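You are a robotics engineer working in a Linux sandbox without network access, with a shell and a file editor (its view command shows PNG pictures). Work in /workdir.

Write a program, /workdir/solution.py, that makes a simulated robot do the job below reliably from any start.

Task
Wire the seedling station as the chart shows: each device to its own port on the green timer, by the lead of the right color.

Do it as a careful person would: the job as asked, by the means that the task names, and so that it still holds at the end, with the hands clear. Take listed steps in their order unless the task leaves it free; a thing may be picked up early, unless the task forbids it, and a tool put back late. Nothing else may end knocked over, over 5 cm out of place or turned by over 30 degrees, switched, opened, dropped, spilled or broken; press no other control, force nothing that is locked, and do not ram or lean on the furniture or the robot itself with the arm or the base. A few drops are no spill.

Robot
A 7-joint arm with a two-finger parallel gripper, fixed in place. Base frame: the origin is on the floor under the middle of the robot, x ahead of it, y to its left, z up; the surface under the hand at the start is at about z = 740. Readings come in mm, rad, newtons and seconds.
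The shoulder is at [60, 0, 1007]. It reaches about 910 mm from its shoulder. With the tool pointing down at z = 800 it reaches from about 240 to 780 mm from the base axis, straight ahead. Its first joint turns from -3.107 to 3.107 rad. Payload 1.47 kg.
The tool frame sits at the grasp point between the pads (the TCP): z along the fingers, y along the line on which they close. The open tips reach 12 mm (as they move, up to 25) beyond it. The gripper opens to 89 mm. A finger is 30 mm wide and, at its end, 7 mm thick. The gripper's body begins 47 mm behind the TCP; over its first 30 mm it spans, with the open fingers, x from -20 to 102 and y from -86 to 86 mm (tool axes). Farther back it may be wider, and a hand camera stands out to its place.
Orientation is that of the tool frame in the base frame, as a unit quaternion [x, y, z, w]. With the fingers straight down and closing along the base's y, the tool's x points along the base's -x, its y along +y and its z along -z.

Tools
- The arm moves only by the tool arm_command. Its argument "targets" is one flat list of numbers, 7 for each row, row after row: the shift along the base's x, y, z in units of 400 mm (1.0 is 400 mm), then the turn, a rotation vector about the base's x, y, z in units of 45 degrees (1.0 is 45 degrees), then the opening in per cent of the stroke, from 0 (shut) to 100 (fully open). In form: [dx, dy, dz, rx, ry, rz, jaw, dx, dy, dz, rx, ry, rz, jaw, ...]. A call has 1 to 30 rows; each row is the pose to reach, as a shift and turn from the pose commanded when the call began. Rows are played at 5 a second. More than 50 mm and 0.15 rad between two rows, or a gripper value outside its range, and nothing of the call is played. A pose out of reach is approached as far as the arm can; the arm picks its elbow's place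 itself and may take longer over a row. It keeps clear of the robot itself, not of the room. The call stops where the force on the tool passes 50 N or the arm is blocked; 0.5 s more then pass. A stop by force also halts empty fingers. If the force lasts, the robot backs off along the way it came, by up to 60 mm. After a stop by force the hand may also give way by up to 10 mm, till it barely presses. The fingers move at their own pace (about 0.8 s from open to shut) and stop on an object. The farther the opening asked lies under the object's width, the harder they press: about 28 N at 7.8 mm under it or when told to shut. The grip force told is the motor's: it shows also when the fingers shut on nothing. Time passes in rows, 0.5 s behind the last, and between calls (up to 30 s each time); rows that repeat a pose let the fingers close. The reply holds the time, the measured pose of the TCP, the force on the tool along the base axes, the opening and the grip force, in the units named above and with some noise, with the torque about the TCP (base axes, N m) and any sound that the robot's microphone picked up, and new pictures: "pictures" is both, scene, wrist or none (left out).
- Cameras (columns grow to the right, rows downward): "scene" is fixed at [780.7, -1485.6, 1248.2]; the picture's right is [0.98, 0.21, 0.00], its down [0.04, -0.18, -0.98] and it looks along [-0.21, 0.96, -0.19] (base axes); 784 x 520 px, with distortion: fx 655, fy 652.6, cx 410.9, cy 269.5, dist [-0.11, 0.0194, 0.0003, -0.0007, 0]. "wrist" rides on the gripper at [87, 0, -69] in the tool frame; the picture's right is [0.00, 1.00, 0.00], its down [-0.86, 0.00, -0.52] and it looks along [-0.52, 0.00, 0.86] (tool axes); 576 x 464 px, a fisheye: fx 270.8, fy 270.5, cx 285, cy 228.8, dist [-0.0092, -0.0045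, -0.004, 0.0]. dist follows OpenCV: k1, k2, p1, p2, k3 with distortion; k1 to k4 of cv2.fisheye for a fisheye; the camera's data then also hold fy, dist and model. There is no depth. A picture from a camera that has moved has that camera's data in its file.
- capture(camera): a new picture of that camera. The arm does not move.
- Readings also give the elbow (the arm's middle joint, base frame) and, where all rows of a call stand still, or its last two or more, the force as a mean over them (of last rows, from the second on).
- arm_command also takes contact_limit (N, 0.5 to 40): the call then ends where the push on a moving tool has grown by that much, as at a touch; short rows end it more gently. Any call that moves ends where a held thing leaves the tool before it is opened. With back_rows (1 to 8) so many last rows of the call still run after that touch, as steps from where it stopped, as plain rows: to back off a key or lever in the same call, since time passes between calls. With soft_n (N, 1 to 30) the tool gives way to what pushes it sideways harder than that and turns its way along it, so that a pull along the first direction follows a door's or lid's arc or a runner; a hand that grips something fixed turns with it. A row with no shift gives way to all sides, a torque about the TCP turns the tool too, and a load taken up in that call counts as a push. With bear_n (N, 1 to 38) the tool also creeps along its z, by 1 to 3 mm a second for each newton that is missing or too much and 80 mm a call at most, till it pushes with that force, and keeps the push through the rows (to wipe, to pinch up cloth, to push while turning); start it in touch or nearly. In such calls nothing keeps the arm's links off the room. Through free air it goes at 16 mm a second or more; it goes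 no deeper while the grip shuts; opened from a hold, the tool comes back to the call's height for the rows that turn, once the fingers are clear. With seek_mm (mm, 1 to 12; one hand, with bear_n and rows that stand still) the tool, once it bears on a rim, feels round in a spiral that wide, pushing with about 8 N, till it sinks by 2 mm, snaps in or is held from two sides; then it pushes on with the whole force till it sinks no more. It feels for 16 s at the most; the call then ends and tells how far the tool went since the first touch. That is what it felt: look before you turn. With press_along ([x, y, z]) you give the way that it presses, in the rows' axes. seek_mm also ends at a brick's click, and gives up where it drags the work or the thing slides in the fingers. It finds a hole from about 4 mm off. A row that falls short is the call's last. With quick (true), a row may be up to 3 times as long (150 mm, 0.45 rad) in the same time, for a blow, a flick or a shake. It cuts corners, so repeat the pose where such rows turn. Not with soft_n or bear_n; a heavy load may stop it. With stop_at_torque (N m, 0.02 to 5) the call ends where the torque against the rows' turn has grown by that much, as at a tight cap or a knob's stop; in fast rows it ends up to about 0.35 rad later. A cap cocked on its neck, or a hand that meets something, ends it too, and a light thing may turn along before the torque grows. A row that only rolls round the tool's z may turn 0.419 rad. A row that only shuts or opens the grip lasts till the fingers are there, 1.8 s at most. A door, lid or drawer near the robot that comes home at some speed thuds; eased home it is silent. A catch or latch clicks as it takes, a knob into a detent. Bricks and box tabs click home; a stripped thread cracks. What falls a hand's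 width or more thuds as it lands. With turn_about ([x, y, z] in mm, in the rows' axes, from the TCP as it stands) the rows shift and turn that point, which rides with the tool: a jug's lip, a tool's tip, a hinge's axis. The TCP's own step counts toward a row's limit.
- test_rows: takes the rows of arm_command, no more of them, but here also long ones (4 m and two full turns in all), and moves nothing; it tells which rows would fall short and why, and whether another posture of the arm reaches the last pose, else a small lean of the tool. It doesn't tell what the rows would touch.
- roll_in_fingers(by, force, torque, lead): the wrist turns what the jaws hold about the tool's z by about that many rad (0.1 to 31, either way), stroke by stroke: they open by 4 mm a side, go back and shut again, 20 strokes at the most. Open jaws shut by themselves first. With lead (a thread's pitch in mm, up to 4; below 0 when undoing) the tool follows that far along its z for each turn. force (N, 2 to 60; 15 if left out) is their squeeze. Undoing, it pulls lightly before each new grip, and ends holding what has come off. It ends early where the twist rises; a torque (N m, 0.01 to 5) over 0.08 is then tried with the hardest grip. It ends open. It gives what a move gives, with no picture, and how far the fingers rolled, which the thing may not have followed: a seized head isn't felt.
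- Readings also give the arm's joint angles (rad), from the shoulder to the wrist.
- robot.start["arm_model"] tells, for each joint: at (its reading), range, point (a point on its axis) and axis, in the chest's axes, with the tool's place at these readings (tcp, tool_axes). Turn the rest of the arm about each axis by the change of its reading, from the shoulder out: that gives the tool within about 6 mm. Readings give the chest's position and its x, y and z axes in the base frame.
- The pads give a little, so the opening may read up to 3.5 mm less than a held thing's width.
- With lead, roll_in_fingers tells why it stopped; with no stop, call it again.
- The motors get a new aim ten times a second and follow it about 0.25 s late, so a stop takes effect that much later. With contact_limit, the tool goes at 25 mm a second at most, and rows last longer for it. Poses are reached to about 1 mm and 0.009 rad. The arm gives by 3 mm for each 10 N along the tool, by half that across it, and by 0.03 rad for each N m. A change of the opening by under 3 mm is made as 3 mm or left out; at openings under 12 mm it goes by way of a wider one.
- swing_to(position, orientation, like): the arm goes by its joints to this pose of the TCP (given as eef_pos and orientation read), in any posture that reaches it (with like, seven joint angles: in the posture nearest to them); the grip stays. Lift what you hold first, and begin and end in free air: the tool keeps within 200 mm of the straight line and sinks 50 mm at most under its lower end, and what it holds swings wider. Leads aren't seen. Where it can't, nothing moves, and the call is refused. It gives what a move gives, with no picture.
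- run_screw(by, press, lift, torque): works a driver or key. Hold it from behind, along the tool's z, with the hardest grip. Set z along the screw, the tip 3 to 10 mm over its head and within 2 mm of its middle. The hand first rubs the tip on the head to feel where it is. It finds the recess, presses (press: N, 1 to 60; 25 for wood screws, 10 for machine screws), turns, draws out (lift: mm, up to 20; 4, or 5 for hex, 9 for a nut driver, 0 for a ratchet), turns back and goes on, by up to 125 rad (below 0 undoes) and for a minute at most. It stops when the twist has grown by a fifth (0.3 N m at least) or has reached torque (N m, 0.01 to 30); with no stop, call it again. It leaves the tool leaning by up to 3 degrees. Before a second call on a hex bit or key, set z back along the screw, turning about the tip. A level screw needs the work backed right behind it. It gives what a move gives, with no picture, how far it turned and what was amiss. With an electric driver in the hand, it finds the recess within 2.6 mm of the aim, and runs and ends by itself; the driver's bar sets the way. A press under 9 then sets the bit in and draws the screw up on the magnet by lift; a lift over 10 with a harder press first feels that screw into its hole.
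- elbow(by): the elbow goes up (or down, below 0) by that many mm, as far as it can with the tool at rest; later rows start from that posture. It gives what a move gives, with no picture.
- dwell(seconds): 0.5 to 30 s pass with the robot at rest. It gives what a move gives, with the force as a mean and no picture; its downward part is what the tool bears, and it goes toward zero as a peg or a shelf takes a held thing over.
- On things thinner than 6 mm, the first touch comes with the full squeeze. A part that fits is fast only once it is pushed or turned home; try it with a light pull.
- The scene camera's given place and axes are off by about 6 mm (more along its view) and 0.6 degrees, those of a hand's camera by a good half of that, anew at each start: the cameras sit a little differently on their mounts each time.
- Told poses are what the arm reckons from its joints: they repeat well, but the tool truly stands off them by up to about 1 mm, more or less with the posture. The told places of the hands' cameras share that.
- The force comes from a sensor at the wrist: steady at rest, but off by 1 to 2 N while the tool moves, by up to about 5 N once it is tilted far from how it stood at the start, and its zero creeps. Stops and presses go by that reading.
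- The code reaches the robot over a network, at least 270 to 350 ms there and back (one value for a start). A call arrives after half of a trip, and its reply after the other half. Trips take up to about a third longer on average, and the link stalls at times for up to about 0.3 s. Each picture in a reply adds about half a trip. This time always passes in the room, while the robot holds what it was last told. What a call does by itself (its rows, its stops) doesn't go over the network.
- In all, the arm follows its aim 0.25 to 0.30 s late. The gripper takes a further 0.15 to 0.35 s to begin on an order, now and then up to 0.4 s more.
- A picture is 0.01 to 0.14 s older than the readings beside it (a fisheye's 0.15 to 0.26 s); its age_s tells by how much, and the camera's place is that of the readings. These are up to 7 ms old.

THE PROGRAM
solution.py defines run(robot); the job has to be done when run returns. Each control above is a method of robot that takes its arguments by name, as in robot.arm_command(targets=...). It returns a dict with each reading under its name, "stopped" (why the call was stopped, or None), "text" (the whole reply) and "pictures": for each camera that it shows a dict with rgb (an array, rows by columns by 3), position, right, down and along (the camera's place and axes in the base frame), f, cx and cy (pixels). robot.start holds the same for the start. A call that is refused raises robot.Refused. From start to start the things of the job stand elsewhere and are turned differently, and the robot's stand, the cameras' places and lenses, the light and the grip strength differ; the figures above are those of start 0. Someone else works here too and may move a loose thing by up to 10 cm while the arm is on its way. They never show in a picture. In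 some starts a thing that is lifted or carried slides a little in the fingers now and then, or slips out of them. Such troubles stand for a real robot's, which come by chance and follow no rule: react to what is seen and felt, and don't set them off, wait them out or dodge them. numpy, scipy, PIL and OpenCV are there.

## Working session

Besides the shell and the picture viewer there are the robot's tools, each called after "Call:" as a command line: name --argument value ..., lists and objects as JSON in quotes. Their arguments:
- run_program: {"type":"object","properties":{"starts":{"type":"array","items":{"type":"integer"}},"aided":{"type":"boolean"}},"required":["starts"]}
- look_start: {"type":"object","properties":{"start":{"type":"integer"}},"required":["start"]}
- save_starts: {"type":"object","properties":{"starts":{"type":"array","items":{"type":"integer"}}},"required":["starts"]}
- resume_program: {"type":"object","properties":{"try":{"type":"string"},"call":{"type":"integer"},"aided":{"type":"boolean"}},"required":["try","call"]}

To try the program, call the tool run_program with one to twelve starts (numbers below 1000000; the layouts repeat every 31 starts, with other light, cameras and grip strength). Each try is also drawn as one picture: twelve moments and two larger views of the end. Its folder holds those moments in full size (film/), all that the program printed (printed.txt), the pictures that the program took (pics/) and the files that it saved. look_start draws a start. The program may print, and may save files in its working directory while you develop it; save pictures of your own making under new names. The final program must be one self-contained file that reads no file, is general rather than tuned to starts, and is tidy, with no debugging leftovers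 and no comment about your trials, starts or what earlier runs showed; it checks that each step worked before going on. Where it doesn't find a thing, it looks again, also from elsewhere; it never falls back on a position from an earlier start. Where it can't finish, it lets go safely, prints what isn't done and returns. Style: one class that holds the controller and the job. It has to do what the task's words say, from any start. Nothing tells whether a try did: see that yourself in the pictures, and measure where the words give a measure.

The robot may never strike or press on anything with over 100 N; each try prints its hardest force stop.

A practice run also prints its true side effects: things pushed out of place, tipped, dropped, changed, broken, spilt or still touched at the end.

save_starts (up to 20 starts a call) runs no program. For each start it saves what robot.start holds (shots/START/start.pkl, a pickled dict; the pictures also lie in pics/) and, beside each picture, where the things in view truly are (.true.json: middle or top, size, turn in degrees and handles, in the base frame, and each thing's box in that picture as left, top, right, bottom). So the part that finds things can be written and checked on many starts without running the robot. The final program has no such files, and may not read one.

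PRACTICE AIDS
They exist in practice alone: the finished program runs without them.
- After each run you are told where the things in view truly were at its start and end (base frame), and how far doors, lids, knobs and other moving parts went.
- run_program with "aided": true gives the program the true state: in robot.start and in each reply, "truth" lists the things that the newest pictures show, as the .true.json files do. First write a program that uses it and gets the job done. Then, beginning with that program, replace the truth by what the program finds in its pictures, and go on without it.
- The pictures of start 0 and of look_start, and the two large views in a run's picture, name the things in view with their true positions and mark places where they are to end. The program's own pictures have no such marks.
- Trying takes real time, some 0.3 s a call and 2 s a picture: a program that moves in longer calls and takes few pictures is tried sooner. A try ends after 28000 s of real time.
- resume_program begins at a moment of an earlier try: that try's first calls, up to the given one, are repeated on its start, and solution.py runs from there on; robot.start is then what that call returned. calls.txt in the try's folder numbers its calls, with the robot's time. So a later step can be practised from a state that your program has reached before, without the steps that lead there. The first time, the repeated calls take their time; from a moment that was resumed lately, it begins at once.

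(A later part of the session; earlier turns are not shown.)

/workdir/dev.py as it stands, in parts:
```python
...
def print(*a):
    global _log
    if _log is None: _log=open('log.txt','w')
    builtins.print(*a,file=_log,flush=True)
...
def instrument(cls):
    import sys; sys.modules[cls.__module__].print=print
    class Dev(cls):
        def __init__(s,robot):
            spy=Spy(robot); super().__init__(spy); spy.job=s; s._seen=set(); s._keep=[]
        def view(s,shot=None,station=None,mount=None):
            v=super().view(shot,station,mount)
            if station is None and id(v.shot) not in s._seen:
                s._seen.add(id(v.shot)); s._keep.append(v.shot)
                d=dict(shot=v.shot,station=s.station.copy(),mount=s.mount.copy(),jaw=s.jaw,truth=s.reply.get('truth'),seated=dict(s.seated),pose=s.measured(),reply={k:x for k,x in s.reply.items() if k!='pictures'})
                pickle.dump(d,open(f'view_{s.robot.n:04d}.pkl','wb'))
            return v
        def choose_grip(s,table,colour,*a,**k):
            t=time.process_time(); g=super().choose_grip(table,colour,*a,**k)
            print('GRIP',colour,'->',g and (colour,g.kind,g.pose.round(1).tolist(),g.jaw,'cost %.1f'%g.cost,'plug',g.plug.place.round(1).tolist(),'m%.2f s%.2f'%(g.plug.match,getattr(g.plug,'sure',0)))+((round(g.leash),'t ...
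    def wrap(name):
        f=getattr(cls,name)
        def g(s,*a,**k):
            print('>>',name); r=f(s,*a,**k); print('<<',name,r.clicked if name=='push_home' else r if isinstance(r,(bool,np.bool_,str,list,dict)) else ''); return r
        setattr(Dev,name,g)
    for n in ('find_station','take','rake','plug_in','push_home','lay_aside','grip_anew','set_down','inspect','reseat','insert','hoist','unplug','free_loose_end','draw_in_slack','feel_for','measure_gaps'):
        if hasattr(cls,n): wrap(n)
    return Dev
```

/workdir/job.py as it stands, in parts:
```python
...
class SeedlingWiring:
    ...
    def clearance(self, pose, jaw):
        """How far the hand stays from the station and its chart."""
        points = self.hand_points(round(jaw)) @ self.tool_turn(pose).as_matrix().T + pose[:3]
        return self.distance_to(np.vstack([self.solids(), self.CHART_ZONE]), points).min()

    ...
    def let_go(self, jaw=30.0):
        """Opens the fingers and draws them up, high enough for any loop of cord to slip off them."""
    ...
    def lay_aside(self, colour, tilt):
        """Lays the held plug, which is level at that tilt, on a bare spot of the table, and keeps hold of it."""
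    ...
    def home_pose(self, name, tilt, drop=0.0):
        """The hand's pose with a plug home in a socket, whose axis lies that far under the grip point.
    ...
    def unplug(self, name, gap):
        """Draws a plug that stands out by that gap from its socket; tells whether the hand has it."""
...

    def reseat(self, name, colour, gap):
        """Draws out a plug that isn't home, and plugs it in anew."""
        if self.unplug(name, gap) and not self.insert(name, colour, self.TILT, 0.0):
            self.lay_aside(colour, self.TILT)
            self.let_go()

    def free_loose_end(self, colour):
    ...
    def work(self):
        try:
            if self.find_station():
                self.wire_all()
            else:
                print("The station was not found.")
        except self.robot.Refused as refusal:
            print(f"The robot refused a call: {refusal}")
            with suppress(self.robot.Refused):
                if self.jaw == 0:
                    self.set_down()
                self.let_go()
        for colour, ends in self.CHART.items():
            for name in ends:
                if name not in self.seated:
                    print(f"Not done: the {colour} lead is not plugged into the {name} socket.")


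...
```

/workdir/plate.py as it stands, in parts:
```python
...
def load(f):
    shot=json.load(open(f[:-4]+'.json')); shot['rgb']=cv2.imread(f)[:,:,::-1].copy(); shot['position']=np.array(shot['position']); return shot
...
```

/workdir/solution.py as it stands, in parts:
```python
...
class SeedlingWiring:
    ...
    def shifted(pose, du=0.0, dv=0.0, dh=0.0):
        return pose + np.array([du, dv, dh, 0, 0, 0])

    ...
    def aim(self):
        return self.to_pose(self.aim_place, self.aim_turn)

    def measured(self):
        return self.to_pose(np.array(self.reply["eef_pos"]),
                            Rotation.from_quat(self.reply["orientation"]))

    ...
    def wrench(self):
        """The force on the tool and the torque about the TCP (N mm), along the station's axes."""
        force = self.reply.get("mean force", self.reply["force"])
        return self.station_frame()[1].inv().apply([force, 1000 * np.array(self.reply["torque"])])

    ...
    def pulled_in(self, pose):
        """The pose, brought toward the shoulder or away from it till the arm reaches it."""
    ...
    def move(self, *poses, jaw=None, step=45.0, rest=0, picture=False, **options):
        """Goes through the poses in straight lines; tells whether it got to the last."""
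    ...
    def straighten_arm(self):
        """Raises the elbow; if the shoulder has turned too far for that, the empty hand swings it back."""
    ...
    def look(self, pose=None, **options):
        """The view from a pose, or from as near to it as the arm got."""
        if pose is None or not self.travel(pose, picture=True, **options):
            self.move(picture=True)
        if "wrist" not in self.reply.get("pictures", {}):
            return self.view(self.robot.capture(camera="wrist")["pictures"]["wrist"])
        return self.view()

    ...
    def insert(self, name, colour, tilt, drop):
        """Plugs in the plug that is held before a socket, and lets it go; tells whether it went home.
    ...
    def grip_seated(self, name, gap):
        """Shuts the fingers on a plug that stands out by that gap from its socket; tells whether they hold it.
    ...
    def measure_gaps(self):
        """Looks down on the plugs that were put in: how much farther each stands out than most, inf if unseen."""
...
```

```bash
cd /workdir && sed -n 490,625p job.py; sed -n 1008,1016p job.py; cat runs/066_start946/pics/883_wrist.json; ls runs | tail -30
```

```text
    def socket_place(self, name):
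        return np.array([0.0, self.SOCKETS[name], self.SOCKET_HEIGHT])

    def fit_station(self, sightings):
        """Fits the station's place and the camera's mount to (shot, sockets) pairs.

        Returns how many sockets then lie where they were seen.
        """
        guess = self.station.copy()

        def misses(x):
            return np.vstack([
                self.project(self.view(shot, x[:3], x[3:]), np.array([*map(self.socket_place, found)]))
                - np.array([*found.values()]) for shot, found in sightings if found])

        def residuals(x):
            return np.r_[misses(x).ravel() / 0.5, (x[:3] - guess) / [30, 30, 5], x[3:6] / 0.005, x[6:] / [3, 3, 6]]

        x = np.r_[self.station, self.mount]
        for loss in ("soft_l1", "cauchy"):
            x = least_squares(residuals, x, loss=loss, f_scale=2.0, x_scale="jac").x
        self.station, self.mount = x[:3], x[3:]
        return int((np.linalg.norm(misses(x), axis=1) < 1.5).sum())

    def lock_on(self, shot):
        """Tries places round the station's guessed one, and keeps that which fits the most sockets in a picture."""
        guess, best = self.station, (3, self.station, np.zeros(6))
        for change in product((0, -16, 16), (0, -16, 16), (0, -6, 6)):
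            self.station, self.mount = guess + change, np.zeros(6)
            for span in (12, 5):
                found = self.find_sockets(self.view(shot), self.SOCKETS, span)
                matched = self.fit_station([(shot, found)]) if len(found) > 2 else 0
            if matched > best[0]:
                best = (matched, self.station, self.mount)
        matched, self.station, self.mount = best
        return matched > 3

    def measure_station(self, side):
        """Fits the station's place to its sockets, seen from four places; tells whether they agree."""
        sightings = []
        for v, h, yaw in ((30, 95, -15), (170, 80, -5), (-40, 85, -35), (-170, 80, 20)):
            shot = self.look(self.pulled_in([-90, side * v, h, side * yaw, 10, 0])).shot
            if not (sightings or self.lock_on(shot)):
                return False
            sightings.append((shot, self.find_sockets(self.view(shot), self.SOCKETS, 6)))
            matched = self.fit_station(sightings)
        return matched >= 12

    def find_station(self):
        """Finds the station by its colours, then measures it by its sockets, from another place if that fails."""
        score, guess = self.guess_station(self.robot.start["pictures"]["wrist"])
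        for bearing in (20, -25, 60, -60):
            if score > 6.0:
                break
            pose = np.r_[self.SHOULDER[:2] + 330 * self.heading(bearing), 340, bearing + 15, 0, 0]
            self.move(self.wound(pose))
            score, guess = max((score, guess), self.guess_station(self.look().shot), key=lambda fit: fit[0])
        if score < 5.0:
            return False
        self.station = guess
        near = 1 if self.aim()[3] - self.bearing(self.aim()) > 180 else -1
        for u, h, side in ((-100, 170, near), (-60, 230, -near), (-30, 280, near), (-120, 200, -near)):
            overview = self.look(self.pulled_in([u, side * 60, h, -side * 10, 5, 0]))
            score, guess = self.guess_station(overview.shot)
            if score > 6.0:
                self.station = guess
            if self.measure_station(side):
                return True
        return False

    # ------------------------------------------------------------------ seeing the leads

    @staticmethod
    def behind(eye, points, boxes):
        """Which points are hidden from the eye by one of the boxes."""
        way = (points - eye)[..., None, :] + 1e-9
        low, high = (boxes[:, 0::2] - eye) / way, (boxes[:, 1::2] - eye) / way
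        enter, leave = np.minimum(low, high).max(-1), np.maximum(low, high).min(-1)
        return ((enter < leave) & (leave > 0) & (enter < 1)).any(-1)

    def in_sight(self, view, points):
        """Which points show well in the picture that was just taken."""
        pose = self.measured()
        turn = self.tool_turn(pose).as_matrix()
        eye, local = ((p - pose[:3]) @ turn + [0, 0, self.GRIP_DEPTH] for p in (view.eye, points))
        fingers = self.hand_solids(self.reply["opening"])[1]
        pixels, way = self.project(view, points), points - view.eye
        distance = np.linalg.norm(way, axis=-1)
        return ((pixels > 2).all(-1) & (pixels < np.array(view.rgb.shape[1::-1]) - 3).all(-1)
                & (way @ view.axes[2] > 0.48 * distance) & (distance < np.minimum(480, -2.2 * way[..., 2]))
                & ~self.behind(eye, local, fingers)
                & ~self.behind(view.eye, points, self.solids()))

    def colour_masks(self, view, points, seen):
        """Where each lead's colour stands out from the wood, on a grid of points a mm apart."""
        rgb = cv2.GaussianBlur(self.sample(view, view.rgb, points).astype(np.float32), (0, 0), 0.7)
        r, g, b = np.log(rgb + 8).transpose(2, 0, 1)
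        tones = np.dstack([r - g, g - b, g - 4.0])
        tones[~seen] = np.median(tones[seen], axis=0) if seen.any() else 0
        wood = cv2.medianBlur(np.clip(128.5 + 80 * tones[::3, ::3], 0, 255).astype(np.uint8), 25)
        wood = (cv2.resize(wood.astype(np.float32), seen.shape[::-1]) - 128) / 80
        redder, yellower, lighter = (tones - wood).transpose(2, 0, 1)
        bluer, above = -redder - yellower, self.above
        chart = (points[..., 0] > self.CHART_ZONE[0, 0]) & (points[..., 1] < self.CHART_ZONE[0, 3])
        masks = {"red": above(redder, 0.33, 0.05),
                 "blue": above(bluer, 0.6, 0.08) * above(-lighter - redder, 0.25, 0.05) * above(b - r, -0.2, 0.05),
                 "yellow": above(yellower, 0.26, 0.035) * above(lighter, -0.45, 0.05),
                 "white": (above(bluer, 0.24, 0.035) * above(lighter - yellower, 0.25, 0.06)
                           * above(lighter + redder, -0.2, 0.05) * ~chart)}
        return {colour: mask * seen for colour, mask in masks.items()}

    def map_table(self, view):
        """The table from above, a pixel to the mm: what is seen, and where each lead's colour is."""
        u0, u1, v0, v1 = self.BENCH
        points = self.grid(np.arange(u0, u1), np.arange(v0, v1), [self.CORD_RADIUS])[:, :, 0]
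        seen = cv2.resize(self.in_sight(view, points[1::3, 1::3]).astype(np.uint8),
                          points.shape[1::-1], interpolation=cv2.INTER_NEAREST) > 0
        colours = self.colour_masks(view, points, seen)
        disc = cv2.getStructuringElement(cv2.MORPH_ELLIPSE, (13, 13))
        thick = [cv2.morphologyEx(mask, cv2.MORPH_OPEN, disc) for mask in colours.values()]
        return SimpleNamespace(eye=view.eye, seen=seen, points=points[..., :2], colours=colours,
                               taken=np.max([*colours.values()], axis=0), thick=np.max(thick, axis=0))

    def plug_gap(self, view, name, colour):
        """How far the plug in a socket stands out, seen from above its back end; inf if none of its colour is in."""
        us, vs = np.arange(-7.0, -100, -1), np.arange(-60.0, 61)
        points = self.grid(us, self.SOCKETS[name] + vs, [self.SOCKET_HEIGHT])[:, :, 0]
        mask = self.colour_masks(view, points, np.ones(points.shape[:2], bool))[colour][:, abs(vs) < 15]
        body = np.median(mask[(us < -16) & (us > -28)], axis=0)
        columns = np.flatnonzero(body > max(0.1, np.sort(body)[-9] / 2))
        if len(columns) < 10:
            return np.inf
        sides = [mask[us <= -28][:, side].mean(1) / body[side].mean() for side in (columns[1:3], columns[-3:-1])]
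        return np.minimum.accumulate(np.minimum(np.min(sides, axis=0) / 0.8, 1)).sum() - 4

    def outline(self, eye, plug, points):

    # ------------------------------------------------------------------ handling

    def holds(self, kind):
        """Whether the opening fits a kind of grip. A direct grip may be on a plug's sides or on its edges."""
        widths = {"direct": [(14.0, 17.5), (21.3, 23.3)], "plug": [(6.0, 30.0)], "cord": [(0.6, 10.0)]}[kind]
        return any(low < self.reply["opening"] < high for low, high in widths)

    def lookouts(self, colour):
{"position": [277.6, 436.9, 939.7], "right": [0.7127, -0.7015, 0.0009], "down": [-0.5994, -0.6083, 0.5203], "along": [-0.3644, -0.3713, -0.8541], "f": 270.8, "cx": 285.0, "cy": 228.8, "fy": 270.5, "dist": [-0.0092, -0.0045, -0.004, 0.0], "model": "fisheye", "age_s": 0.228}059_start853
060_start853
061_start869
061_start872
061_start873
061_start875
061_start876
061_start877
061_start878
061_start879
061_start880
061_start884
061_start908
061_start915
062_start915
063_start915
064_start915
065_start915
066_start1070
066_start932
066_start937
066_start939
066_start944
066_start946
066_start947
066_start949
066_start951
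066_start954
066_start958
066_start977
```

```bash
cd /workdir && cat resume915.py; cat devsol.py; cat br.sh; ls runs/065_start915; python - <<'E'
import numpy as np
P=np.array([(216,523),(273,467),(366,374),(403,338),(438,301),(495,245),(551,189)],float)
v=np.array([236.5,157.5,26,-26,-78,-157.5,-236.5])
A=np.c_[np.ones(7),v]; co=np.linalg.lstsq(A,P,rcond=None)[0]
yaw=np.degrees(np.arctan2(co[1,1],co[1,0]))-90
print(co,yaw, co[0]+15*np.array([np.cos(np.radians(yaw)),np.sin(np.radians(yaw))]))
E
grep -n "pinched" -r parts_v*/60_handling.py | cut -c1-170 | head -20; cat pushes.pkl | wc -c
```

```text
import sys; sys.path.insert(0,'/workdir')
import numpy as np, job, dev
def run(robot):
    s=dev.instrument(job.SeedlingWiring)(robot)
    s.station=np.array([394.5,366.8,45.0])
    s.seated={n:'yellow' for n in s.CHART['yellow']}; s.seated['timer HEAT']='red'; s.pinched=dict.fromkeys(s.seated,False)
    s.jaw=s.reply['opening']; s.last_seen['red']=np.array([137.,-274])
    s.straighten_arm()
    dev.print('measured',s.measure_station(1),s.station,s.mount)
    s.wire_all()
    dev.print(s.seated)
import sys; sys.path.insert(0,'/workdir')
import job, dev
def run(robot):
    dev.instrument(job.SeedlingWiring)(robot).work()
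# brief log
for d in "$@"; do echo "== $d"; sed -n '/<< find_station/,$p' $d/log.txt | awk '/^  #/{last=$1" "$3; if($0~/stopped|out of reach|heard/ && $0!~/heard: snap/ && !inpush) {s=$0; sub(/q137=[^ ]*/,"",s); sub(/TRUE.*/,"",s); print substr(s,1,190)}; next} /^>> push_home/{inpush=1} /^<< push_home/{inpush=0} /^>>/{next} /^<< (take|push_home) True/{next} /^<< set_down/{next} {sub(/cpu.*/,""); gsub(/\047/,""); print last, substr($0,1,170)}'; done
calls.txt
film
film.png
log.txt
pics
printed.txt
solution.py
view_0004.pkl
view_0005.pkl
view_0006.pkl
view_0008.pkl
view_0010.pkl
view_0012.pkl
view_0013.pkl
view_0014.pkl
view_0016.pkl
view_0017.pkl
view_0018.pkl
view_0019.pkl
view_0020.pkl
view_0022.pkl
view_0023.pkl
view_0025.pkl
view_0026.pkl
view_0028.pkl
view_0029.pkl
view_0031.pkl
view_0032.pkl
view_0043.pkl
view_0044.pkl
view_0045.pkl
view_0047.pkl
view_0048.pkl
view_0050.pkl
view_0053.pkl
view_0054.pkl
view_0055.pkl
view_0057.pkl
view_0072.pkl
view_0074.pkl
view_0076.pkl
view_0113.pkl
view_0115.pkl
view_0117.pkl
view_0119.pkl
view_0120.pkl
view_0122.pkl
view_0123.pkl
view_0124.pkl
view_0126.pkl
view_0128.pkl
view_0129.pkl
view_0130.pkl
view_0142.pkl
view_0143.pkl
view_0155.pkl
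view_0156.pkl
view_0157.pkl
view_0159.pkl
view_0161.pkl
view_0162.pkl
view_0163.pkl
view_0164.pkl
view_0165.pkl
view_0178.pkl
view_0179.pkl
view_0180.pkl
view_0181.pkl
view_0182.pkl
view_0195.pkl
view_0196.pkl
view_0197.pkl
view_0209.pkl
view_0210.pkl
view_0211.pkl
view_0224.pkl
view_0225.pkl
view_0226.pkl
view_0238.pkl
view_0239.pkl
view_0240.pkl
view_0296.pkl
view_0298.pkl
view_0333.pkl
view_0334.pkl
view_0335.pkl
view_0351.pkl
view_0353.pkl
view_0385.pkl
view_0387.pkl
view_0428.pkl
view_0429.pkl
view_0430.pkl
view_0441.pkl
view_0442.pkl
view_0472.pkl
view_0473.pkl
view_0506.pkl
view_0507.pkl
[[383.83908537 356.00508456]
 [ -0.70674875   0.70558451]] 45.047230952331915 [394.43694009 366.62042607]
parts_v10/60_handling.py:165:        return SimpleNamespace(clicked=clicked, pinched=-force[0] > 20 and now[0] - depths[-2] < 1.2, place=now,
parts_v10/60_handling.py:203:                self.seated[name], self.pinched[name] = colour, push.pinched
parts_v11/60_handling.py:165:        return SimpleNamespace(clicked=clicked, pinched=-force[0] > 20 and now[0] - depths[-2] < 1.2, place=now,
parts_v11/60_handling.py:203:                self.seated[name], self.pinched[name] = colour, push.pinched
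parts_v12/60_handling.py:167:        return SimpleNamespace(clicked=clicked, pinched=-force[0] > 20 and now[0] - depths[-2] < 1.2, place=now,
parts_v12/60_handling.py:205:                self.seated[name], self.pinched[name] = colour, push.pinched
parts_v13/60_handling.py:167:        return SimpleNamespace(clicked=clicked, pinched=-force[0] > 20 and now[0] - depths[-2] < 1.2, place=now,
parts_v13/60_handling.py:205:                self.seated[name], self.pinched[name] = colour, push.pinched
parts_v14/60_handling.py:167:        return SimpleNamespace(clicked=clicked, pinched=-force[0] > 20 and now[0] - depths[-2] < 1.2, place=now,
parts_v14/60_handling.py:206:                self.seated[name], self.pinched[name] = colour, push.pinched
parts_v15/60_handling.py:167:        return SimpleNamespace(clicked=clicked, pinched=-force[0] > 20 and now[0] - depths[-2] < 1.2, place=now,
parts_v15/60_handling.py:206:                self.seated[name], self.pinched[name] = colour, push.pinched
parts_v16/60_handling.py:172:        return SimpleNamespace(clicked=clicked, pinched=-force[0] > 20 and now[0] - depths[-2] < 1.2, place=now,
parts_v16/60_handling.py:211:                self.seated[name], self.pinched[name] = colour, push.pinched
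parts_v8/60_handling.py:161:        return SimpleNamespace(clicked=clicked, pinched=-force[0] > 20 and now[0] - depths[-2] < 1.2, place=now,
parts_v8/60_handling.py:199:            print("PUSH", push.clicked, push.pinched, np.round([push.place[0], push.way, push.height], 1))
parts_v8/60_handling.py:201:                self.seated[name], self.pinched[name] = colour, push.pinched
parts_v9/60_handling.py:161:        return SimpleNamespace(clicked=clicked, pinched=-force[0] > 20 and now[0] - depths[-2] < 1.2, place=now,
parts_v9/60_handling.py:199:                self.seated[name], self.pinched[name] = colour, push.pinched
123706
```

```bash
cd /workdir && cat > resume946.py <<'E'
import sys; sys.path.insert(0,'/workdir')
import numpy as np, job, dev
def run(robot):
    s=dev.instrument(job.SeedlingWiring)(robot)
    s.station=np.array([394.5,366.8,45.0])
    s.seated={n:c for c in s.CHART for n in s.CHART[c]}; s.pinched=dict.fromkeys(s.seated,False)
    s.jaw=s.reply['opening']
    s.straighten_arm()
    def looks():
        for pose in ([-70,105,85,-20,15,0],[-60,140,90,-60,15,0],[-60,20,90,60,15,0],[-110,78,80,0,35,0]):
            s.look(s.pulled_in(pose),jaw=89.0)
    looks()
    dev.print('gaps',s.measure_gaps())
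    n='timer FAN'
    if s.grip_seated(n,0.0):
        s.move(rest=3,picture=True)
        z=s.wrench(); p=s.aim()
        for k in range(1,16):
            s.move(s.shifted(p,du=-0.7*k),rest=3,pressing=True)
            dev.print('PULL',k,(s.wrench()-z)[0].round(1),s.measured().round(1))
        s.move(s.shifted(p,du=-24),rest=2,picture=True)
        del s.seated[n]
        dev.print(s.insert(n,'white',s.TILT,0.0),s.pinched)
    looks()
E
cp resume946.py solution.py
```

```text
(no output)
```

Call:
resume_program --try "066_start946" --call 845 --aided true

```text
start 946: the program ran to its end; ended at 2434 s after 113 calls; force stops 0; side effects: none; picture: runs/067_start946/film.png
truly, at the start (base frame, mm): red lead middle [611.0, 234.0, 820.0]; red plug middle [687.0, 269.0, 748.0], turned -72.0 degrees; red plug middle [702.0, 224.0, 748.0], turned -72.0 degrees; yellow lead middle [164.0, 568.0, 743.0]; yellow plug middle [207.0, 671.0, 748.0], turned -28.0 degrees; yellow plug middle [249.0, 648.0, 748.0], turned -28.0 degrees; blue lead middle [726.0, 178.0, 743.0]; blue plug middle [834.0, 214.0, 748.0], turned -84.0 degrees; blue plug middle [839.0, 166.0, 748.0], turned -84.0 degrees; white lead middle [60.0, 697.0, 742.0]; white plug middle [174.0, 800.0, 748.0], turned -57.0 degrees; white plug middle [200.0, 760.0, 748.0], turned -57.0 degrees
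truly, at the end (base frame, mm): red lead middle [320.0, 414.0, 784.0]; red plug middle [438.0, 301.0, 780.0], turned 161.0 degrees; red plug middle [217.0, 523.0, 779.0], turned -118.0 degrees; yellow lead middle [300.0, 396.0, 757.0]; yellow plug middle [273.0, 467.0, 780.0], turned -44.0 degrees; yellow plug middle [366.0, 374.0, 780.0], turned -44.0 degrees; blue lead middle [386.0, 223.0, 760.0]; blue plug middle [495.0, 245.0, 780.0], turned -46.0 degrees; blue plug middle [403.0, 338.0, 780.0], turned -44.0 degrees; white lead middle [365.0, 226.0, 759.0]; white plug middle [551.0, 189.0, 780.0], turned -47.0 degrees; white plug middle [327.0, 409.0, 781.0], turned -44.0 degrees
```

```bash
cd /workdir && cp solution_v16.py solution.py; sed 's/q137=[^ ]*//' runs/067_start946/log.txt | cut -c1-330; python - <<'E'
import glob,cv2,numpy as np
fs=sorted(glob.glob('runs/067_start946/pics/*wrist*.png'),key=lambda f:int(f.split('/')[-1].split('_')[0]))
print([f.split('/')[-1] for f in fs])
ims=[]
for f in fs[-15:]:
    im=cv2.imread(f); im=np.clip((im/255.)**.75*255,0,255).astype('uint8')
    cv2.putText(im,f.split('/')[-1][:4],(3,450),0,.8,(0,255,255),2); ims.append(im)
while len(ims)%3: ims.append(ims[0]*0)
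cv2.imwrite('v/b.jpg',np.vstack([np.hstack(ims[i:i+3]) for i in range(0,len(ims),3)]),[1,90])
E
```

```text
  #1 elbo t=2187.4 at=[-121.5, 78.0, 259.8, -1.5, 0.1, -0.0] F=[-0.1, -1.6, 0.8] w=26.8   out of reach, approached as far as the arm can: row 1
  #2 arm_ t=2189.3 at=[-70.4, 105.0, 84.7, -20.2, 14.6, -0.3] F=[-0.1, -1.6, 0.7] w=26.8   
  #3 arm_ t=2191.4 at=[-70.4, 104.8, 84.7, -20.2, 14.7, -0.2] F=[-0.2, -1.5, 0.9] w=88.9  PIC TRUE r[-16,-77,40]/-171/90 r[-16,237,40]/-72/91 y[-15,157,40]/1/90 y[-15,25,40]/1/91 b[-15,-157,40]/-1/90 b[-14,-26,40]/1/90 w[-15,-236,40]/-2/91 w[-16,78,42]/0/86
  #4 arm_ t=2194.2 at=[-59.9, 139.9, 90.2, -59.9, 15.2, 0.1] F=[-0.2, -1.4, 0.8] w=88.9  PIC TRUE r[-16,-77,40]/-171/90 r[-16,237,40]/-72/91 y[-15,157,40]/1/90 y[-15,25,40]/1/91 b[-15,-157,40]/-1/90 b[-14,-26,40]/1/90 w[-15,-236,40]/-2/91 w[-16,78,42]/0/86
  #5 arm_ t=2201.3 at=[-119.8, 35.4, 110.3, 97.6, 15.0, 0.1] F=[-0.4, -1.6, 0.9] w=88.9   
  #6 arm_ t=2204.1 at=[-60.1, 19.6, 89.6, 60.1, 15.1, -0.2] F=[0.1, -1.6, 0.6] w=88.9  PIC TRUE r[-16,-77,40]/-171/90 r[-16,237,40]/-72/91 y[-15,157,40]/1/90 y[-15,25,40]/1/91 b[-15,-157,40]/-1/90 b[-14,-26,40]/1/90 w[-15,-236,40]/-2/91 w[-16,78,42]/0/86
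  #7 arm_ t=2211.2 at=[-107.2, 58.4, 106.1, -92.9, 28.9, -0.1] F=[-0.1, -1.4, 0.9] w=88.9   
  #8 arm_ t=2215.5 at=[-109.6, 78.8, 79.9, -0.1, 34.9, 0.2] F=[0.1, -1.3, 0.7] w=88.9  PIC TRUE r[-16,-77,40]/-171/90 r[-16,237,40]/-72/91 y[-15,157,40]/1/90 y[-15,25,40]/1/91 b[-15,-157,40]/-1/90 b[-14,-26,40]/1/90 w[-15,-236,40]/-2/91 w[-16,78,42]/0/86
>> measure_gaps
  #9 elbo t=2217.1 at=[-109.9, 78.8, 79.8, -0.1, 34.9, 0.1] F=[-0.1, -1.2, 0.9] w=88.9   out of reach, approached as far as the arm can: row 1
  #10 arm_ t=2226.4 at=[-119.9, 78.2, 280.5, -14.9, 0.1, -0.1] F=[-0.1, -1.3, 0.9] w=88.9   
  #11 swin t=2227.6 at=[-119.9, 78.2, 280.5, -14.9, 0.2, -0.2] F=[-0.1, -1.3, 0.8] w=88.9   
  #12 arm_ t=2233.3 at=[-118.0, 130.4, 110.1, 179.9, -0.1, -0.2] F=[0.0, -1.3, 0.7] w=29.9  PIC TRUE r[-16,-77,40]/-171/90 r[-16,237,40]/-72/91 y[-15,157,40]/1/90 y[-15,25,40]/1/91 b[-15,-157,40]/-1/90 b[-14,-26,40]/1/90 w[-15,-236,40]/-2/91 w[-16,78,42]/0/86
  #13 arm_ t=2236.1 at=[-118.5, -131.1, 109.4, -180.0, 0.0, 0.1] F=[0.1, -1.8, 0.8] w=29.9  PIC TRUE r[-16,-77,40]/-171/90 r[-16,237,40]/-72/91 y[-15,157,40]/1/90 y[-15,25,40]/1/91 b[-15,-157,40]/-1/90 b[-14,-26,40]/1/90 w[-15,-236,40]/-2/91 w[-16,78,42]/0/86
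  #14 arm_ t=2238.8 at=[-117.7, 56.7, 110.3, -179.8, -0.1, 0.1] F=[0.1, -1.0, 0.9] w=29.9  PIC TRUE r[-16,-77,40]/-171/90 r[-16,237,40]/-72/91 y[-15,157,40]/1/90 y[-15,25,40]/1/91 b[-15,-157,40]/-1/90 b[-14,-26,40]/1/90 w[-15,-236,40]/-2/91 w[-16,78,42]/0/86
  #15 arm_ t=2240.9 at=[-118.0, 187.7, 110.5, -180.0, -0.1, -0.1] F=[0.1, -0.9, 0.9] w=29.9  PIC TRUE r[-16,-77,40]/-171/90 r[-16,237,40]/-72/91 y[-15,157,40]/1/90 y[-15,25,40]/1/91 b[-15,-157,40]/-1/90 b[-14,-26,40]/1/90 w[-15,-236,40]/-2/91 w[-16,78,42]/0/86
  #16 arm_ t=2243.4 at=[-118.2, 3.6, 109.5, 179.8, 0.0, 0.1] F=[-0.2, -1.9, 0.9] w=29.9  PIC TRUE r[-16,-77,40]/-171/90 r[-16,237,40]/-72/91 y[-15,157,40]/1/90 y[-15,25,40]/1/91 b[-15,-157,40]/-1/90 b[-14,-26,40]/1/90 w[-15,-236,40]/-2/91 w[-16,78,42]/0/86
  #17 arm_ t=2245.7 at=[-118.1, 108.3, 110.2, 179.8, -0.1, 0.1] F=[-0.2, -1.0, 1.0] w=29.9  PIC TRUE r[-16,-77,40]/-171/90 r[-16,237,40]/-72/91 y[-15,157,40]/1/90 y[-15,25,40]/1/91 b[-15,-157,40]/-1/90 b[-14,-26,40]/1/90 w[-15,-236,40]/-2/91 w[-16,78,42]/0/86
<< measure_gaps {'timer LAMP': np.float32(0.04087162), 'grow lamp': np.float32(1.5111895), 'timer HEAT': np.float32(-3.2521572), 'heat mat': np.float32(2.0426064), 'timer PROBE': np.float32(1.1228313), 'soil probe': np.float32(0.47148514), 'timer FAN': np.float32(2.6384974), 'fan': np.float32(-0.18790245)}
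gaps {'timer LAMP': np.float32(0.04087162), 'grow lamp': np.float32(1.5111895), 'timer HEAT': np.float32(-3.2521572), 'heat mat': np.float32(2.0426064), 'timer PROBE': np.float32(1.1228313), 'soil probe': np.float32(0.47148514), 'timer FAN': np.float32(2.6384974), 'fan': np.float32(-0.18790245)}
  #18 arm_ t=2252.0 at=[-69.4, 77.1, 149.7, 0.2, 15.0, -0.1] F=[-0.4, -1.5, 0.8] w=29.9   
  #19 arm_ t=2253.4 at=[-28.6, 78.7, 69.5, 0.1, 14.9, -0.1] F=[-0.4, -1.5, 0.7] w=29.9   
  #20 arm_ t=2255.9 at=[-21.1, 78.3, 39.4, 0.2, 14.9, 0.0] F=[-0.2, -1.3, 1.0] w=29.9   
  #21 arm_ t=2258.1 at=[-21.1, 78.9, 39.8, 0.3, 15.2, 0.0] F=[-0.5, -0.4, 1.3] w=16.1   
  #22 arm_ t=2259.6 at=[-21.1, 78.9, 39.8, 0.3, 15.2, 0.1] F=[-0.5, 1.0, 1.6] w=16.1  PIC TRUE r[-16,-77,40]/-170/90 r[-16,237,40]/-72/91 y[-15,157,40]/1/90 y[-15,25,40]/1/91 b[-15,-157,40]/-1/90 b[-14,-26,40]/1/90 w[-15,-236,40]/-2/91 w[-17,78,41]/0/86
  #23 arm_ t=2261.5 at=[-21.1, 78.9, 39.9, 0.3, 15.2, 0.1] F=[0.2, 1.3, 0.8] w=16.1   
PULL 1 [ 0.8  0.3 -0.7] [-2.110e+01  7.890e+01  3.990e+01  3.603e+02  1.520e+01  1.000e-01]
  #24 arm_ t=2263.2 at=[-21.2, 78.8, 39.8, 0.3, 15.3, 0.1] F=[2.5, 1.5, 0.9] w=16.1   
PULL 2 [ 3.   0.5 -0.7] [-2.120e+01  7.880e+01  3.980e+01  3.603e+02  1.530e+01  1.000e-01]
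  #25 arm_ t=2264.9 at=[-21.4, 78.9, 39.8, 0.4, 15.4, 0.1] F=[4.4, 1.6, 0.9] w=16.1   
PULL 3 [ 4.9  0.6 -0.7] [-2.140e+01  7.890e+01  3.980e+01  3.604e+02  1.540e+01  1.000e-01]
  #26 arm_ t=2266.6 at=[-21.4, 78.8, 39.8, 0.4, 15.4, 0.1] F=[4.7, 1.6, 0.9] w=16.1   
PULL 4 [ 5.2  0.6 -0.7] [-2.140e+01  7.880e+01  3.980e+01  3.604e+02  1.540e+01  1.000e-01]
  #27 arm_ t=2268.4 at=[-21.5, 78.9, 39.7, 0.4, 15.5, 0.1] F=[6.8, 1.7, 0.9] w=16.1   
PULL 5 [ 7.3  0.7 -0.6] [-2.150e+01  7.890e+01  3.970e+01  3.604e+02  1.550e+01  1.000e-01]
  #28 arm_ t=2270.1 at=[-21.6, 78.8, 39.8, 0.4, 15.6, 0.1] F=[8.7, 1.7, 0.9] w=16.1   
PULL 6 [ 9.2  0.8 -0.6] [-2.160e+01  7.880e+01  3.980e+01  3.604e+02  1.560e+01  1.000e-01]
  #29 arm_ t=2271.8 at=[-21.7, 78.8, 39.8, 0.4, 15.6, 0.1] F=[8.6, 1.7, 1.0] w=16.1   
PULL 7 [ 9.2  0.7 -0.6] [-2.170e+01  7.880e+01  3.980e+01  3.604e+02  1.560e+01  1.000e-01]
  #30 arm_ t=2273.5 at=[-21.8, 78.8, 39.8, 0.4, 15.7, 0.2] F=[10.7, 1.7, 0.9] w=16.1   
PULL 8 [11.2  0.7 -0.6] [-2.180e+01  7.880e+01  3.980e+01  3.604e+02  1.570e+01  2.000e-01]
  #31 arm_ t=2275.2 at=[-21.9, 78.9, 39.8, 0.4, 15.7, 0.2] F=[10.6, 1.7, 0.9] w=16.1   
PULL 9 [11.2  0.8 -0.6] [-2.190e+01  7.890e+01  3.980e+01  3.604e+02  1.570e+01  2.000e-01]
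  #32 arm_ t=2276.9 at=[-22.2, 78.6, 39.8, 0.3, 15.8, 0.2] F=[12.8, 1.8, 0.7] w=16.1   
PULL 10 [13.3  0.9 -0.9] [-2.220e+01  7.860e+01  3.980e+01  3.603e+02  1.580e+01  2.000e-01]
  #33 arm_ t=2278.6 at=[-22.5, 78.7, 39.8, 0.3, 15.9, 0.2] F=[14.6, 1.9, -0.2] w=16.1   
PULL 11 [15.1  0.9 -1.8] [-2.250e+01  7.870e+01  3.980e+01  3.603e+02  1.590e+01  2.000e-01]
  #34 arm_ t=2280.3 at=[-22.5, 78.7, 39.8, 0.3, 15.9, 0.2] F=[14.7, 1.9, -0.3] w=16.1   
PULL 12 [15.2  0.9 -1.9] [-2.250e+01  7.870e+01  3.980e+01  3.603e+02  1.590e+01  2.000e-01]
  #35 arm_ t=2282.0 at=[-22.7, 78.6, 39.8, 0.3, 16.0, 0.2] F=[16.7, 2.0, -1.4] w=16.1   
PULL 13 [17.3  1.  -2.9] [-2.270e+01  7.860e+01  3.980e+01  3.603e+02  1.600e+01  2.000e-01]
  #36 arm_ t=2283.8 at=[-22.7, 78.6, 39.8, 0.3, 16.0, 0.2] F=[17.1, 2.0, -1.4] w=16.1   
PULL 14 [17.6  1.  -3. ] [-2.270e+01  7.860e+01  3.980e+01  3.603e+02  1.600e+01  2.000e-01]
  #37 arm_ t=2285.5 at=[-31.8, 77.7, 39.8, 0.1, 15.2, -0.1] F=[1.4, -1.3, 1.2] w=16.1   heard: pop
PULL 15 [ 2.  -2.2 -0.3] [-3.180e+01  7.770e+01  3.980e+01  3.601e+02  1.520e+01 -1.000e-01]
  #38 arm_ t=2287.0 at=[-44.5, 78.3, 40.0, 0.2, 15.2, 0.0] F=[0.0, -1.8, 1.3] w=16.1  PIC TRUE r[-16,-77,40]/-167/90 r[-15,236,40]/-72/91 y[-15,157,40]/1/90 y[-15,25,40]/1/91 b[-15,-157,40]/-1/90 b[-14,-26,40]/1/90 w[-15,-236,40]/-2/91 w[-41,78,42]/0/86
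>> insert
  #39 arm_ t=2288.8 at=[-41.4, 77.0, 40.1, -0.3, 15.2, -0.2] F=[0.1, -1.9, 1.2] w=16.1   
>> push_home
  #40 arm_ t=2291.2 at=[-27.8, 78.7, 40.5, 0.2, 14.8, -0.1] F=[0.4, -2.1, 1.1] w=16.1   stopped in row 7: the force on the tool changed by as much as was asked; the commanded pose now lies on the row's line, as far along as the tool got
  #41 arm_ t=2292.5 at=[-27.9, 78.8, 40.4, 0.2, 14.9, 0.0] F=[-0.4, -2.1, 2.5] w=16.1   
  #42 arm_ t=2294.0 at=[-27.1, 78.7, 40.5, 0.2, 14.6, -0.1] F=[-2.5, -2.0, 3.0] w=16.1   
  #43 arm_ t=2295.5 at=[-25.9, 79.0, 40.4, -0.1, 14.7, -0.1] F=[-4.8, -1.3, 1.9] w=16.1   
  #44 arm_ t=2296.9 at=[-24.9, 78.9, 40.4, -0.2, 14.7, 0.3] F=[-6.8, -1.4, 1.7] w=16.1   
  #45 arm_ t=2298.5 at=[-24.5, 78.8, 40.4, 0.1, 14.8, 0.2] F=[-9.2, -1.3, 1.2] w=16.1   
  #46 arm_ t=2300.0 at=[-24.2, 78.9, 40.4, 0.3, 14.6, 0.0] F=[-12.4, -1.4, 1.3] w=16.1   
  #47 arm_ t=2301.5 at=[-23.1, 79.0, 40.4, -0.2, 14.8, -0.3] F=[-15.9, -2.5, 2.9] w=16.1   
  #48 arm_ t=2303.1 at=[-22.9, 78.9, 40.5, 0.0, 14.5, -0.2] F=[-19.0, -1.6, 1.9] w=16.1   
  #49 arm_ t=2304.6 at=[-22.1, 78.8, 40.3, 0.2, 14.5, -0.1] F=[-21.1, -2.3, 1.4] w=16.1   
  #50 arm_ t=2306.1 at=[-21.5, 78.9, 40.1, -0.0, 14.8, -0.0] F=[-24.9, -1.7, 3.0] w=16.1   
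  #51 arm_ t=2307.6 at=[-21.1, 78.9, 40.2, -0.1, 14.4, -0.1] F=[-28.4, -2.2, 2.8] w=16.1   
  #52 arm_ t=2309.2 at=[-20.8, 78.9, 40.0, 0.2, 14.9, -0.2] F=[-30.3, -2.6, 2.0] w=16.1   
  #53 arm_ t=2310.8 at=[-20.6, 78.8, 40.2, 0.1, 14.6, 0.2] F=[-35.2, -1.6, 3.3] w=16.1   
  #54 arm_ t=2312.9 at=[-20.7, 78.8, 40.0, 0.1, 15.0, 0.1] F=[-1.7, -1.5, 3.1] w=16.1   
<< push_home False
  #55 arm_ t=2314.7 at=[-37.4, 78.1, 39.1, 0.1, 15.0, 0.1] F=[0.1, -1.8, 1.2] w=16.1   
  #56 arm_ t=2316.6 at=[-40.4, 77.8, 36.7, -0.1, 22.9, -0.2] F=[0.0, -1.7, 1.2] w=16.1   
>> push_home
  #57 arm_ t=2318.9 at=[-27.3, 78.9, 36.3, -0.1, 23.1, 0.3] F=[-1.1, -1.3, 3.4] w=16.1   stopped in row 6: the force on the tool changed by as much as was asked; the commanded pose now lies on the row's line, as far along as the tool got
  #58 arm_ t=2320.2 at=[-27.3, 78.9, 36.3, -0.1, 23.1, 0.3] F=[-0.7, -1.2, 3.8] w=16.1   
  #59 arm_ t=2321.8 at=[-26.8, 78.8, 36.4, -0.1, 22.8, 0.2] F=[-3.1, -1.6, 3.9] w=16.1   
  #60 arm_ t=2323.3 at=[-25.9, 78.9, 36.5, -0.1, 22.9, -0.4] F=[-4.8, -1.3, 3.0] w=16.1   
  #61 arm_ t=2324.8 at=[-24.7, 78.9, 36.9, 0.1, 22.3, -0.0] F=[-7.2, -1.4, 1.8] w=16.1   
  #62 arm_ t=2326.2 at=[-24.3, 78.8, 36.6, 0.2, 22.7, 0.0] F=[-10.3, -2.1, 2.8] w=16.1   
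  #63 arm_ t=2327.7 at=[-23.6, 78.9, 36.8, -0.1, 22.8, -0.3] F=[-13.4, -1.3, 2.8] w=16.1   
  #64 arm_ t=2329.2 at=[-23.1, 78.9, 36.7, 0.1, 22.9, -0.2] F=[-16.4, -1.5, 2.9] w=16.1   
  #65 arm_ t=2330.7 at=[-22.8, 78.9, 36.8, 0.0, 22.5, -0.2] F=[-19.5, -2.4, 1.8] w=16.1   
  #66 arm_ t=2332.3 at=[-22.0, 78.7, 36.9, 0.3, 22.6, 0.3] F=[-22.2, -2.0, 3.0] w=16.1   
  #67 arm_ t=2333.8 at=[-21.5, 78.8, 37.0, -0.0, 22.6, -0.1] F=[-25.0, -1.5, 1.3] w=16.1   
  #68 arm_ t=2335.3 at=[-21.5, 78.8, 37.0, -0.2, 22.4, -0.2] F=[-29.4, -2.6, 3.8] w=16.1   
  #69 arm_ t=2336.8 at=[-21.3, 78.7, 36.9, 0.2, 22.6, -0.1] F=[-31.4, -1.9, 1.8] w=16.1   
  #70 arm_ t=2338.3 at=[-21.3, 78.7, 36.7, 0.2, 23.0, 0.0] F=[-35.3, -1.8, 3.4] w=16.1   
  #71 arm_ t=2340.4 at=[-21.3, 78.7, 36.7, 0.2, 23.0, 0.0] F=[-0.7, -1.7, 4.2] w=16.1   
<< push_home False
  #72 arm_ t=2342.1 at=[-37.3, 79.1, 35.3, 0.1, 23.0, -0.0] F=[0.3, -1.7, 1.4] w=16.1   
  #73 arm_ t=2344.0 at=[-41.3, 77.4, 41.6, -0.3, 15.2, -0.3] F=[0.1, -1.8, 1.1] w=16.1   
>> push_home
  #74 arm_ t=2346.4 at=[-28.3, 78.7, 40.8, 0.2, 14.7, 0.2] F=[0.2, -1.5, 1.1] w=16.1   stopped in row 7: the force on the tool changed by as much as was asked; the commanded pose now lies on the row's line, as far along as the tool got
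  #75 arm_ t=2347.7 at=[-28.5, 78.6, 40.8, 0.5, 14.7, 0.3] F=[0.2, -0.5, 1.1] w=16.1   
  #76 arm_ t=2349.2 at=[-27.2, 78.8, 40.7, 0.0, 15.0, -0.2] F=[-1.1, 0.6, 0.1] w=16.1   
  #77 arm_ t=2350.7 at=[-26.2, 78.7, 40.9, -0.1, 14.8, -0.3] F=[-4.6, -0.9, 1.9] w=16.1   
  #78 arm_ t=2352.1 at=[-25.0, 79.2, 40.8, -0.2, 14.7, 0.1] F=[-6.9, -1.3, 1.7] w=16.1   
  #79 arm_ t=2353.6 at=[-24.4, 79.1, 40.8, -0.1, 14.5, 0.1] F=[-10.4, -1.4, 3.2] w=16.1   
  #80 arm_ t=2355.1 at=[-24.0, 78.7, 40.6, -0.1, 14.9, -0.2] F=[-12.7, -0.9, 1.3] w=16.1   
  #81 arm_ t=2356.6 at=[-23.1, 78.8, 40.5, -0.1, 14.7, 0.0] F=[-16.5, -1.2, 2.7] w=16.1   
  #82 arm_ t=2358.2 at=[-22.8, 78.9, 40.6, -0.1, 14.4, -0.1] F=[-19.6, -2.5, 2.2] w=16.1   
  #83 arm_ t=2359.7 at=[-22.1, 78.8, 40.4, 0.4, 14.9, 0.1] F=[-21.7, -2.4, 2.0] w=16.1   
  #84 arm_ t=2361.3 at=[-21.5, 78.7, 40.5, 0.1, 14.5, -0.5] F=[-25.5, -1.9, 2.3] w=16.1   
  #85 arm_ t=2362.8 at=[-21.2, 78.8, 40.4, -0.0, 14.7, 0.0] F=[-28.8, -1.7, 2.4] w=16.1   
  #86 arm_ t=2364.3 at=[-21.1, 78.8, 40.4, 0.0, 14.4, -0.0] F=[-32.1, -1.6, 3.0] w=16.1   
  #87 arm_ t=2366.3 at=[-21.0, 78.8, 40.1, -0.1, 15.3, 0.0] F=[-0.5, 1.1, 1.1] w=16.1   
<< push_home False
  #88 arm_ t=2368.0 at=[-36.7, 77.4, 40.5, -0.4, 15.1, -0.2] F=[-0.0, -1.8, 1.1] w=16.1   
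  #89 arm_ t=2369.9 at=[-41.4, 78.8, 36.6, 0.3, 22.9, 0.1] F=[-0.0, -1.6, 1.3] w=16.1   
>> push_home
  #90 arm_ t=2372.2 at=[-27.7, 78.9, 37.2, -0.2, 23.6, 0.1] F=[-1.6, -1.6, 4.1] w=16.1   stopped in row 7: the force on the tool changed by as much as was asked; the commanded pose now lies on the row's line, as far along as the tool got
  #91 arm_ t=2373.5 at=[-27.6, 78.8, 37.2, -0.1, 23.4, 0.2] F=[-1.9, -1.2, 4.4] w=16.1   
  #92 arm_ t=2375.0 at=[-26.8, 78.7, 37.7, 0.1, 22.8, -0.4] F=[-3.4, -1.6, 3.4] w=16.1   
  #93 arm_ t=2376.5 at=[-26.2, 78.7, 37.8, 0.3, 22.5, 0.1] F=[-4.7, -1.5, 2.3] w=16.1   
  #94 arm_ t=2378.0 at=[-25.1, 78.7, 37.8, -0.1, 22.7, -0.1] F=[-6.7, -0.8, 1.8] w=16.1   
  #95 arm_ t=2379.5 at=[-24.0, 78.8, 37.6, -0.1, 22.9, 0.3] F=[-9.9, -1.6, 2.8] w=16.1   
  #96 arm_ t=2381.1 at=[-23.3, 78.7, 37.7, 0.1, 22.7, -0.3] F=[-13.9, -1.9, 3.5] w=16.1   
  #97 arm_ t=2382.5 at=[-23.0, 78.8, 37.8, -0.2, 22.4, -0.1] F=[-15.5, -1.7, 2.2] w=16.1   
  #98 arm_ t=2384.0 at=[-22.6, 78.7, 37.5, 0.1, 23.0, 0.1] F=[-18.9, -2.1, 3.2] w=16.1   
  #99 arm_ t=2385.6 at=[-22.4, 78.7, 37.8, 0.2, 22.7, -0.1] F=[-21.7, -2.3, 2.6] w=16.1   
  #100 arm_ t=2387.1 at=[-21.7, 78.7, 37.6, 0.0, 22.4, -0.2] F=[-24.6, -1.5, 2.6] w=16.1   
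  #101 arm_ t=2388.6 at=[-21.4, 78.8, 37.6, -0.2, 22.5, -0.2] F=[-28.6, -2.1, 4.2] w=16.1   
  #102 arm_ t=2390.1 at=[-21.1, 78.8, 37.5, 0.2, 22.8, 0.1] F=[-31.0, -1.9, 2.6] w=16.1   
  #103 arm_ t=2391.6 at=[-19.9, 78.7, 37.9, 0.0, 22.7, -0.3] F=[-33.2, -2.2, 2.9] w=16.1   heard: snap
  #104 arm_ t=2393.7 at=[-20.7, 78.6, 37.6, -0.1, 22.9, -0.1] F=[-3.1, -0.9, 5.4] w=16.1   
<< push_home True
  #105 arm_ t=2396.1 at=[-21.8, 78.4, 37.7, -0.0, 22.8, -0.1] F=[-0.0, -1.7, 1.2] w=26.8   
  #106 arm_ t=2405.0 at=[-98.8, 78.1, 222.1, -0.4, -0.1, -0.1] F=[-0.1, -1.6, 0.8] w=26.8   
<< insert True
True {'timer LAMP': False, 'grow lamp': False, 'timer HEAT': False, 'heat mat': False, 'timer PROBE': False, 'soil probe': False, 'timer FAN': np.True_, 'fan': False}
  #107 arm_ t=2407.0 at=[-69.6, 104.6, 85.2, -20.3, 15.0, -0.1] F=[-0.1, -1.6, 1.3] w=26.8   
  #108 arm_ t=2409.2 at=[-69.7, 104.6, 85.3, -20.2, 15.2, -0.0] F=[-0.0, -1.7, 1.2] w=88.9  PIC TRUE r[-16,-78,40]/-154/91 r[-15,236,39]/-73/91 y[-15,156,40]/1/90 y[-15,25,40]/1/91 b[-15,-157,40]/-1/90 b[-14,-27,40]/1/90 w[-15,-237,40]/-2/91 w[-18,77,41]/1/88
  #109 arm_ t=2412.0 at=[-60.5, 140.4, 89.7, -60.1, 14.7, -0.1] F=[-0.0, -1.6, 1.0] w=88.9  PIC TRUE r[-16,-78,40]/-154/91 r[-15,236,39]/-73/91 y[-15,156,40]/1/90 y[-15,25,40]/1/91 b[-15,-157,40]/-1/90 b[-14,-27,40]/1/90 w[-15,-237,40]/-2/91 w[-18,77,41]/1/88
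  #110 arm_ t=2419.1 at=[-120.4, 35.6, 110.2, 97.7, 15.3, 0.3] F=[-0.1, -1.6, 1.2] w=88.9   
  #111 arm_ t=2422.0 at=[-59.4, 19.4, 90.2, 60.1, 14.8, -0.1] F=[0.1, -1.6, 0.8] w=88.9  PIC TRUE r[-16,-78,40]/-154/91 r[-15,236,39]/-73/91 y[-15,156,40]/1/90 y[-15,25,40]/1/91 b[-15,-157,40]/-1/90 b[-14,-27,40]/1/90 w[-15,-237,40]/-2/91 w[-18,77,41]/1/88
  #112 arm_ t=2429.0 at=[-107.3, 58.8, 105.7, -92.8, 28.9, -0.1] F=[-0.3, -2.0, 1.1] w=88.9   
  #113 arm_ t=2433.2 at=[-109.8, 78.2, 80.0, -0.3, 34.8, 0.0] F=[0.0, -2.0, 0.5] w=88.9  PIC TRUE r[-16,-78,40]/-154/91 r[-15,236,39]/-73/91 y[-15,156,40]/1/90 y[-15,25,40]/1/91 b[-15,-157,40]/-1/90 b[-14,-27,40]/1/90 w[-15,-237,40]/-2/91 w[-18,77,41]/1/88
['914_wrist.png', '915_wrist.png', '917_wrist.png', '919_wrist.png', '923_wrist.png', '924_wrist.png', '925_wrist.png', '926_wrist.png', '927_wrist.png', '928_wrist.png', '933_wrist.png', '950_wrist.png', '1021_wrist.png', '1022_wrist.png', '1024_wrist.png', '1026_wrist.png']
```

View /workdir/v/b.jpg

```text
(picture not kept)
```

```bash
cd /workdir && python - <<'E'
p='parts/60_handling.py'; s=open(p).read()
old='''    def reseat(self, name, colour, gap):
        """Draws out a plug that isn't home, and plugs it in anew."""
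        if self.unplug(name, gap) and not self.insert(name, colour, self.TILT, 0.0):
            self.lay_aside(colour, self.TILT)
            self.let_go()
'''
new='''    def sweep_face(self, name):
        """Runs the held plug's pin down the face, past a socket, to take a cord that lies there out of the way."""
        home = self.home_pose(name, self.TILT)
        self.move(self.shifted(home, du=-24, dh=10), step=8, contact_limit=6)
        self.move(self.shifted(home, du=-7, dh=10), step=2, contact_limit=2.5)
        self.move(rest=2)
        top = self.shifted(self.measured(), du=-1.2)
        self.move(top, self.shifted(top, dh=-32), step=4, contact_limit=6)
        self.move(top, self.shifted(home, du=-20, dh=10), step=8, contact_limit=6)

    def reseat(self, name, colour, gap):
        """Draws out a plug that isn't home, clears its way, and plugs it in anew."""
        if self.unplug(name, gap):
            self.sweep_face(name)
            if not self.insert(name, colour, self.TILT, 0.0):
                self.lay_aside(colour, self.TILT)
                self.let_go()
'''
assert old in s; open(p,'w').write(s.replace(old,new))
p='parts/70_job.py'; s=open(p).read()
old='''                    print(f"Not done: the {colour} lead is not plugged into the {name} socket.")
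'''
new=old+'''                elif self.pinched[name]:
                    print(f"Not done: the {colour} plug is in the {name} socket, but a cord may be trapped behind it.")
'''
assert old in s; open(p,'w').write(s.replace(old,new))
E
bash build.sh; sed -i "s/'feel_for','measure_gaps'/'feel_for','measure_gaps','sweep_face'/" dev.py
cat > resume946.py <<'E'
import sys; sys.path.insert(0,'/workdir')
import numpy as np, job, dev
def run(robot):
    s=dev.instrument(job.SeedlingWiring)(robot)
    s.station=np.array([394.5,366.8,45.0])
    s.seated={n:c for c in s.CHART for n in s.CHART[c]}; s.pinched=dict.fromkeys(s.seated,False)
    s.jaw=s.reply['opening']
    for k in range(2):
        s.reseat('timer FAN','white',2.0)
        dev.print('PINCHED',s.pinched)
        s.look(s.pulled_in([-70,105,85,-20,15,0]),jaw=89.0)
        if not s.pinched['timer FAN']: break
E
cp resume946.py solution.py
python - <<'E'
import sys; sys.path.insert(0,'/workdir')
import job, numpy as np, pickle, types
st=pickle.load(open('/workdir/st0.pkl','rb')) if False else None
s=job.SeedlingWiring.__new__(job.SeedlingWiring); s.station=np.array([394.5,366.8,45.0])
for n,v in s.SOCKETS.items():
    print(n,[round(float(s.clearance(np.array([u,v,h,0,15,r]),16.0)),1) for u,h,r in ((-21,40,0),(-32,50,0),(-32,18,0),(-32,18,20),(-32,18,-20))])
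E
```

```text
Traceback (most recent call last):
  File "<stdin>", line 6, in <module>
  File "/workdir/job.py", line 242, in clearance
    return self.distance_to(np.vstack([self.solids(), self.CHART_ZONE]), points).min()
                                       ~~~~~~~~~~~^^
  File "/workdir/job.py", line 228, in solids
    plugs = [(-42, 0, self.SOCKETS[name] - 9, self.SOCKETS[name] + 9, 31, 49) for name in self.seated]
                                                                                          ^^^^^^^^^^^
AttributeError: 'SeedlingWiring' object has no attribute 'seated'
```

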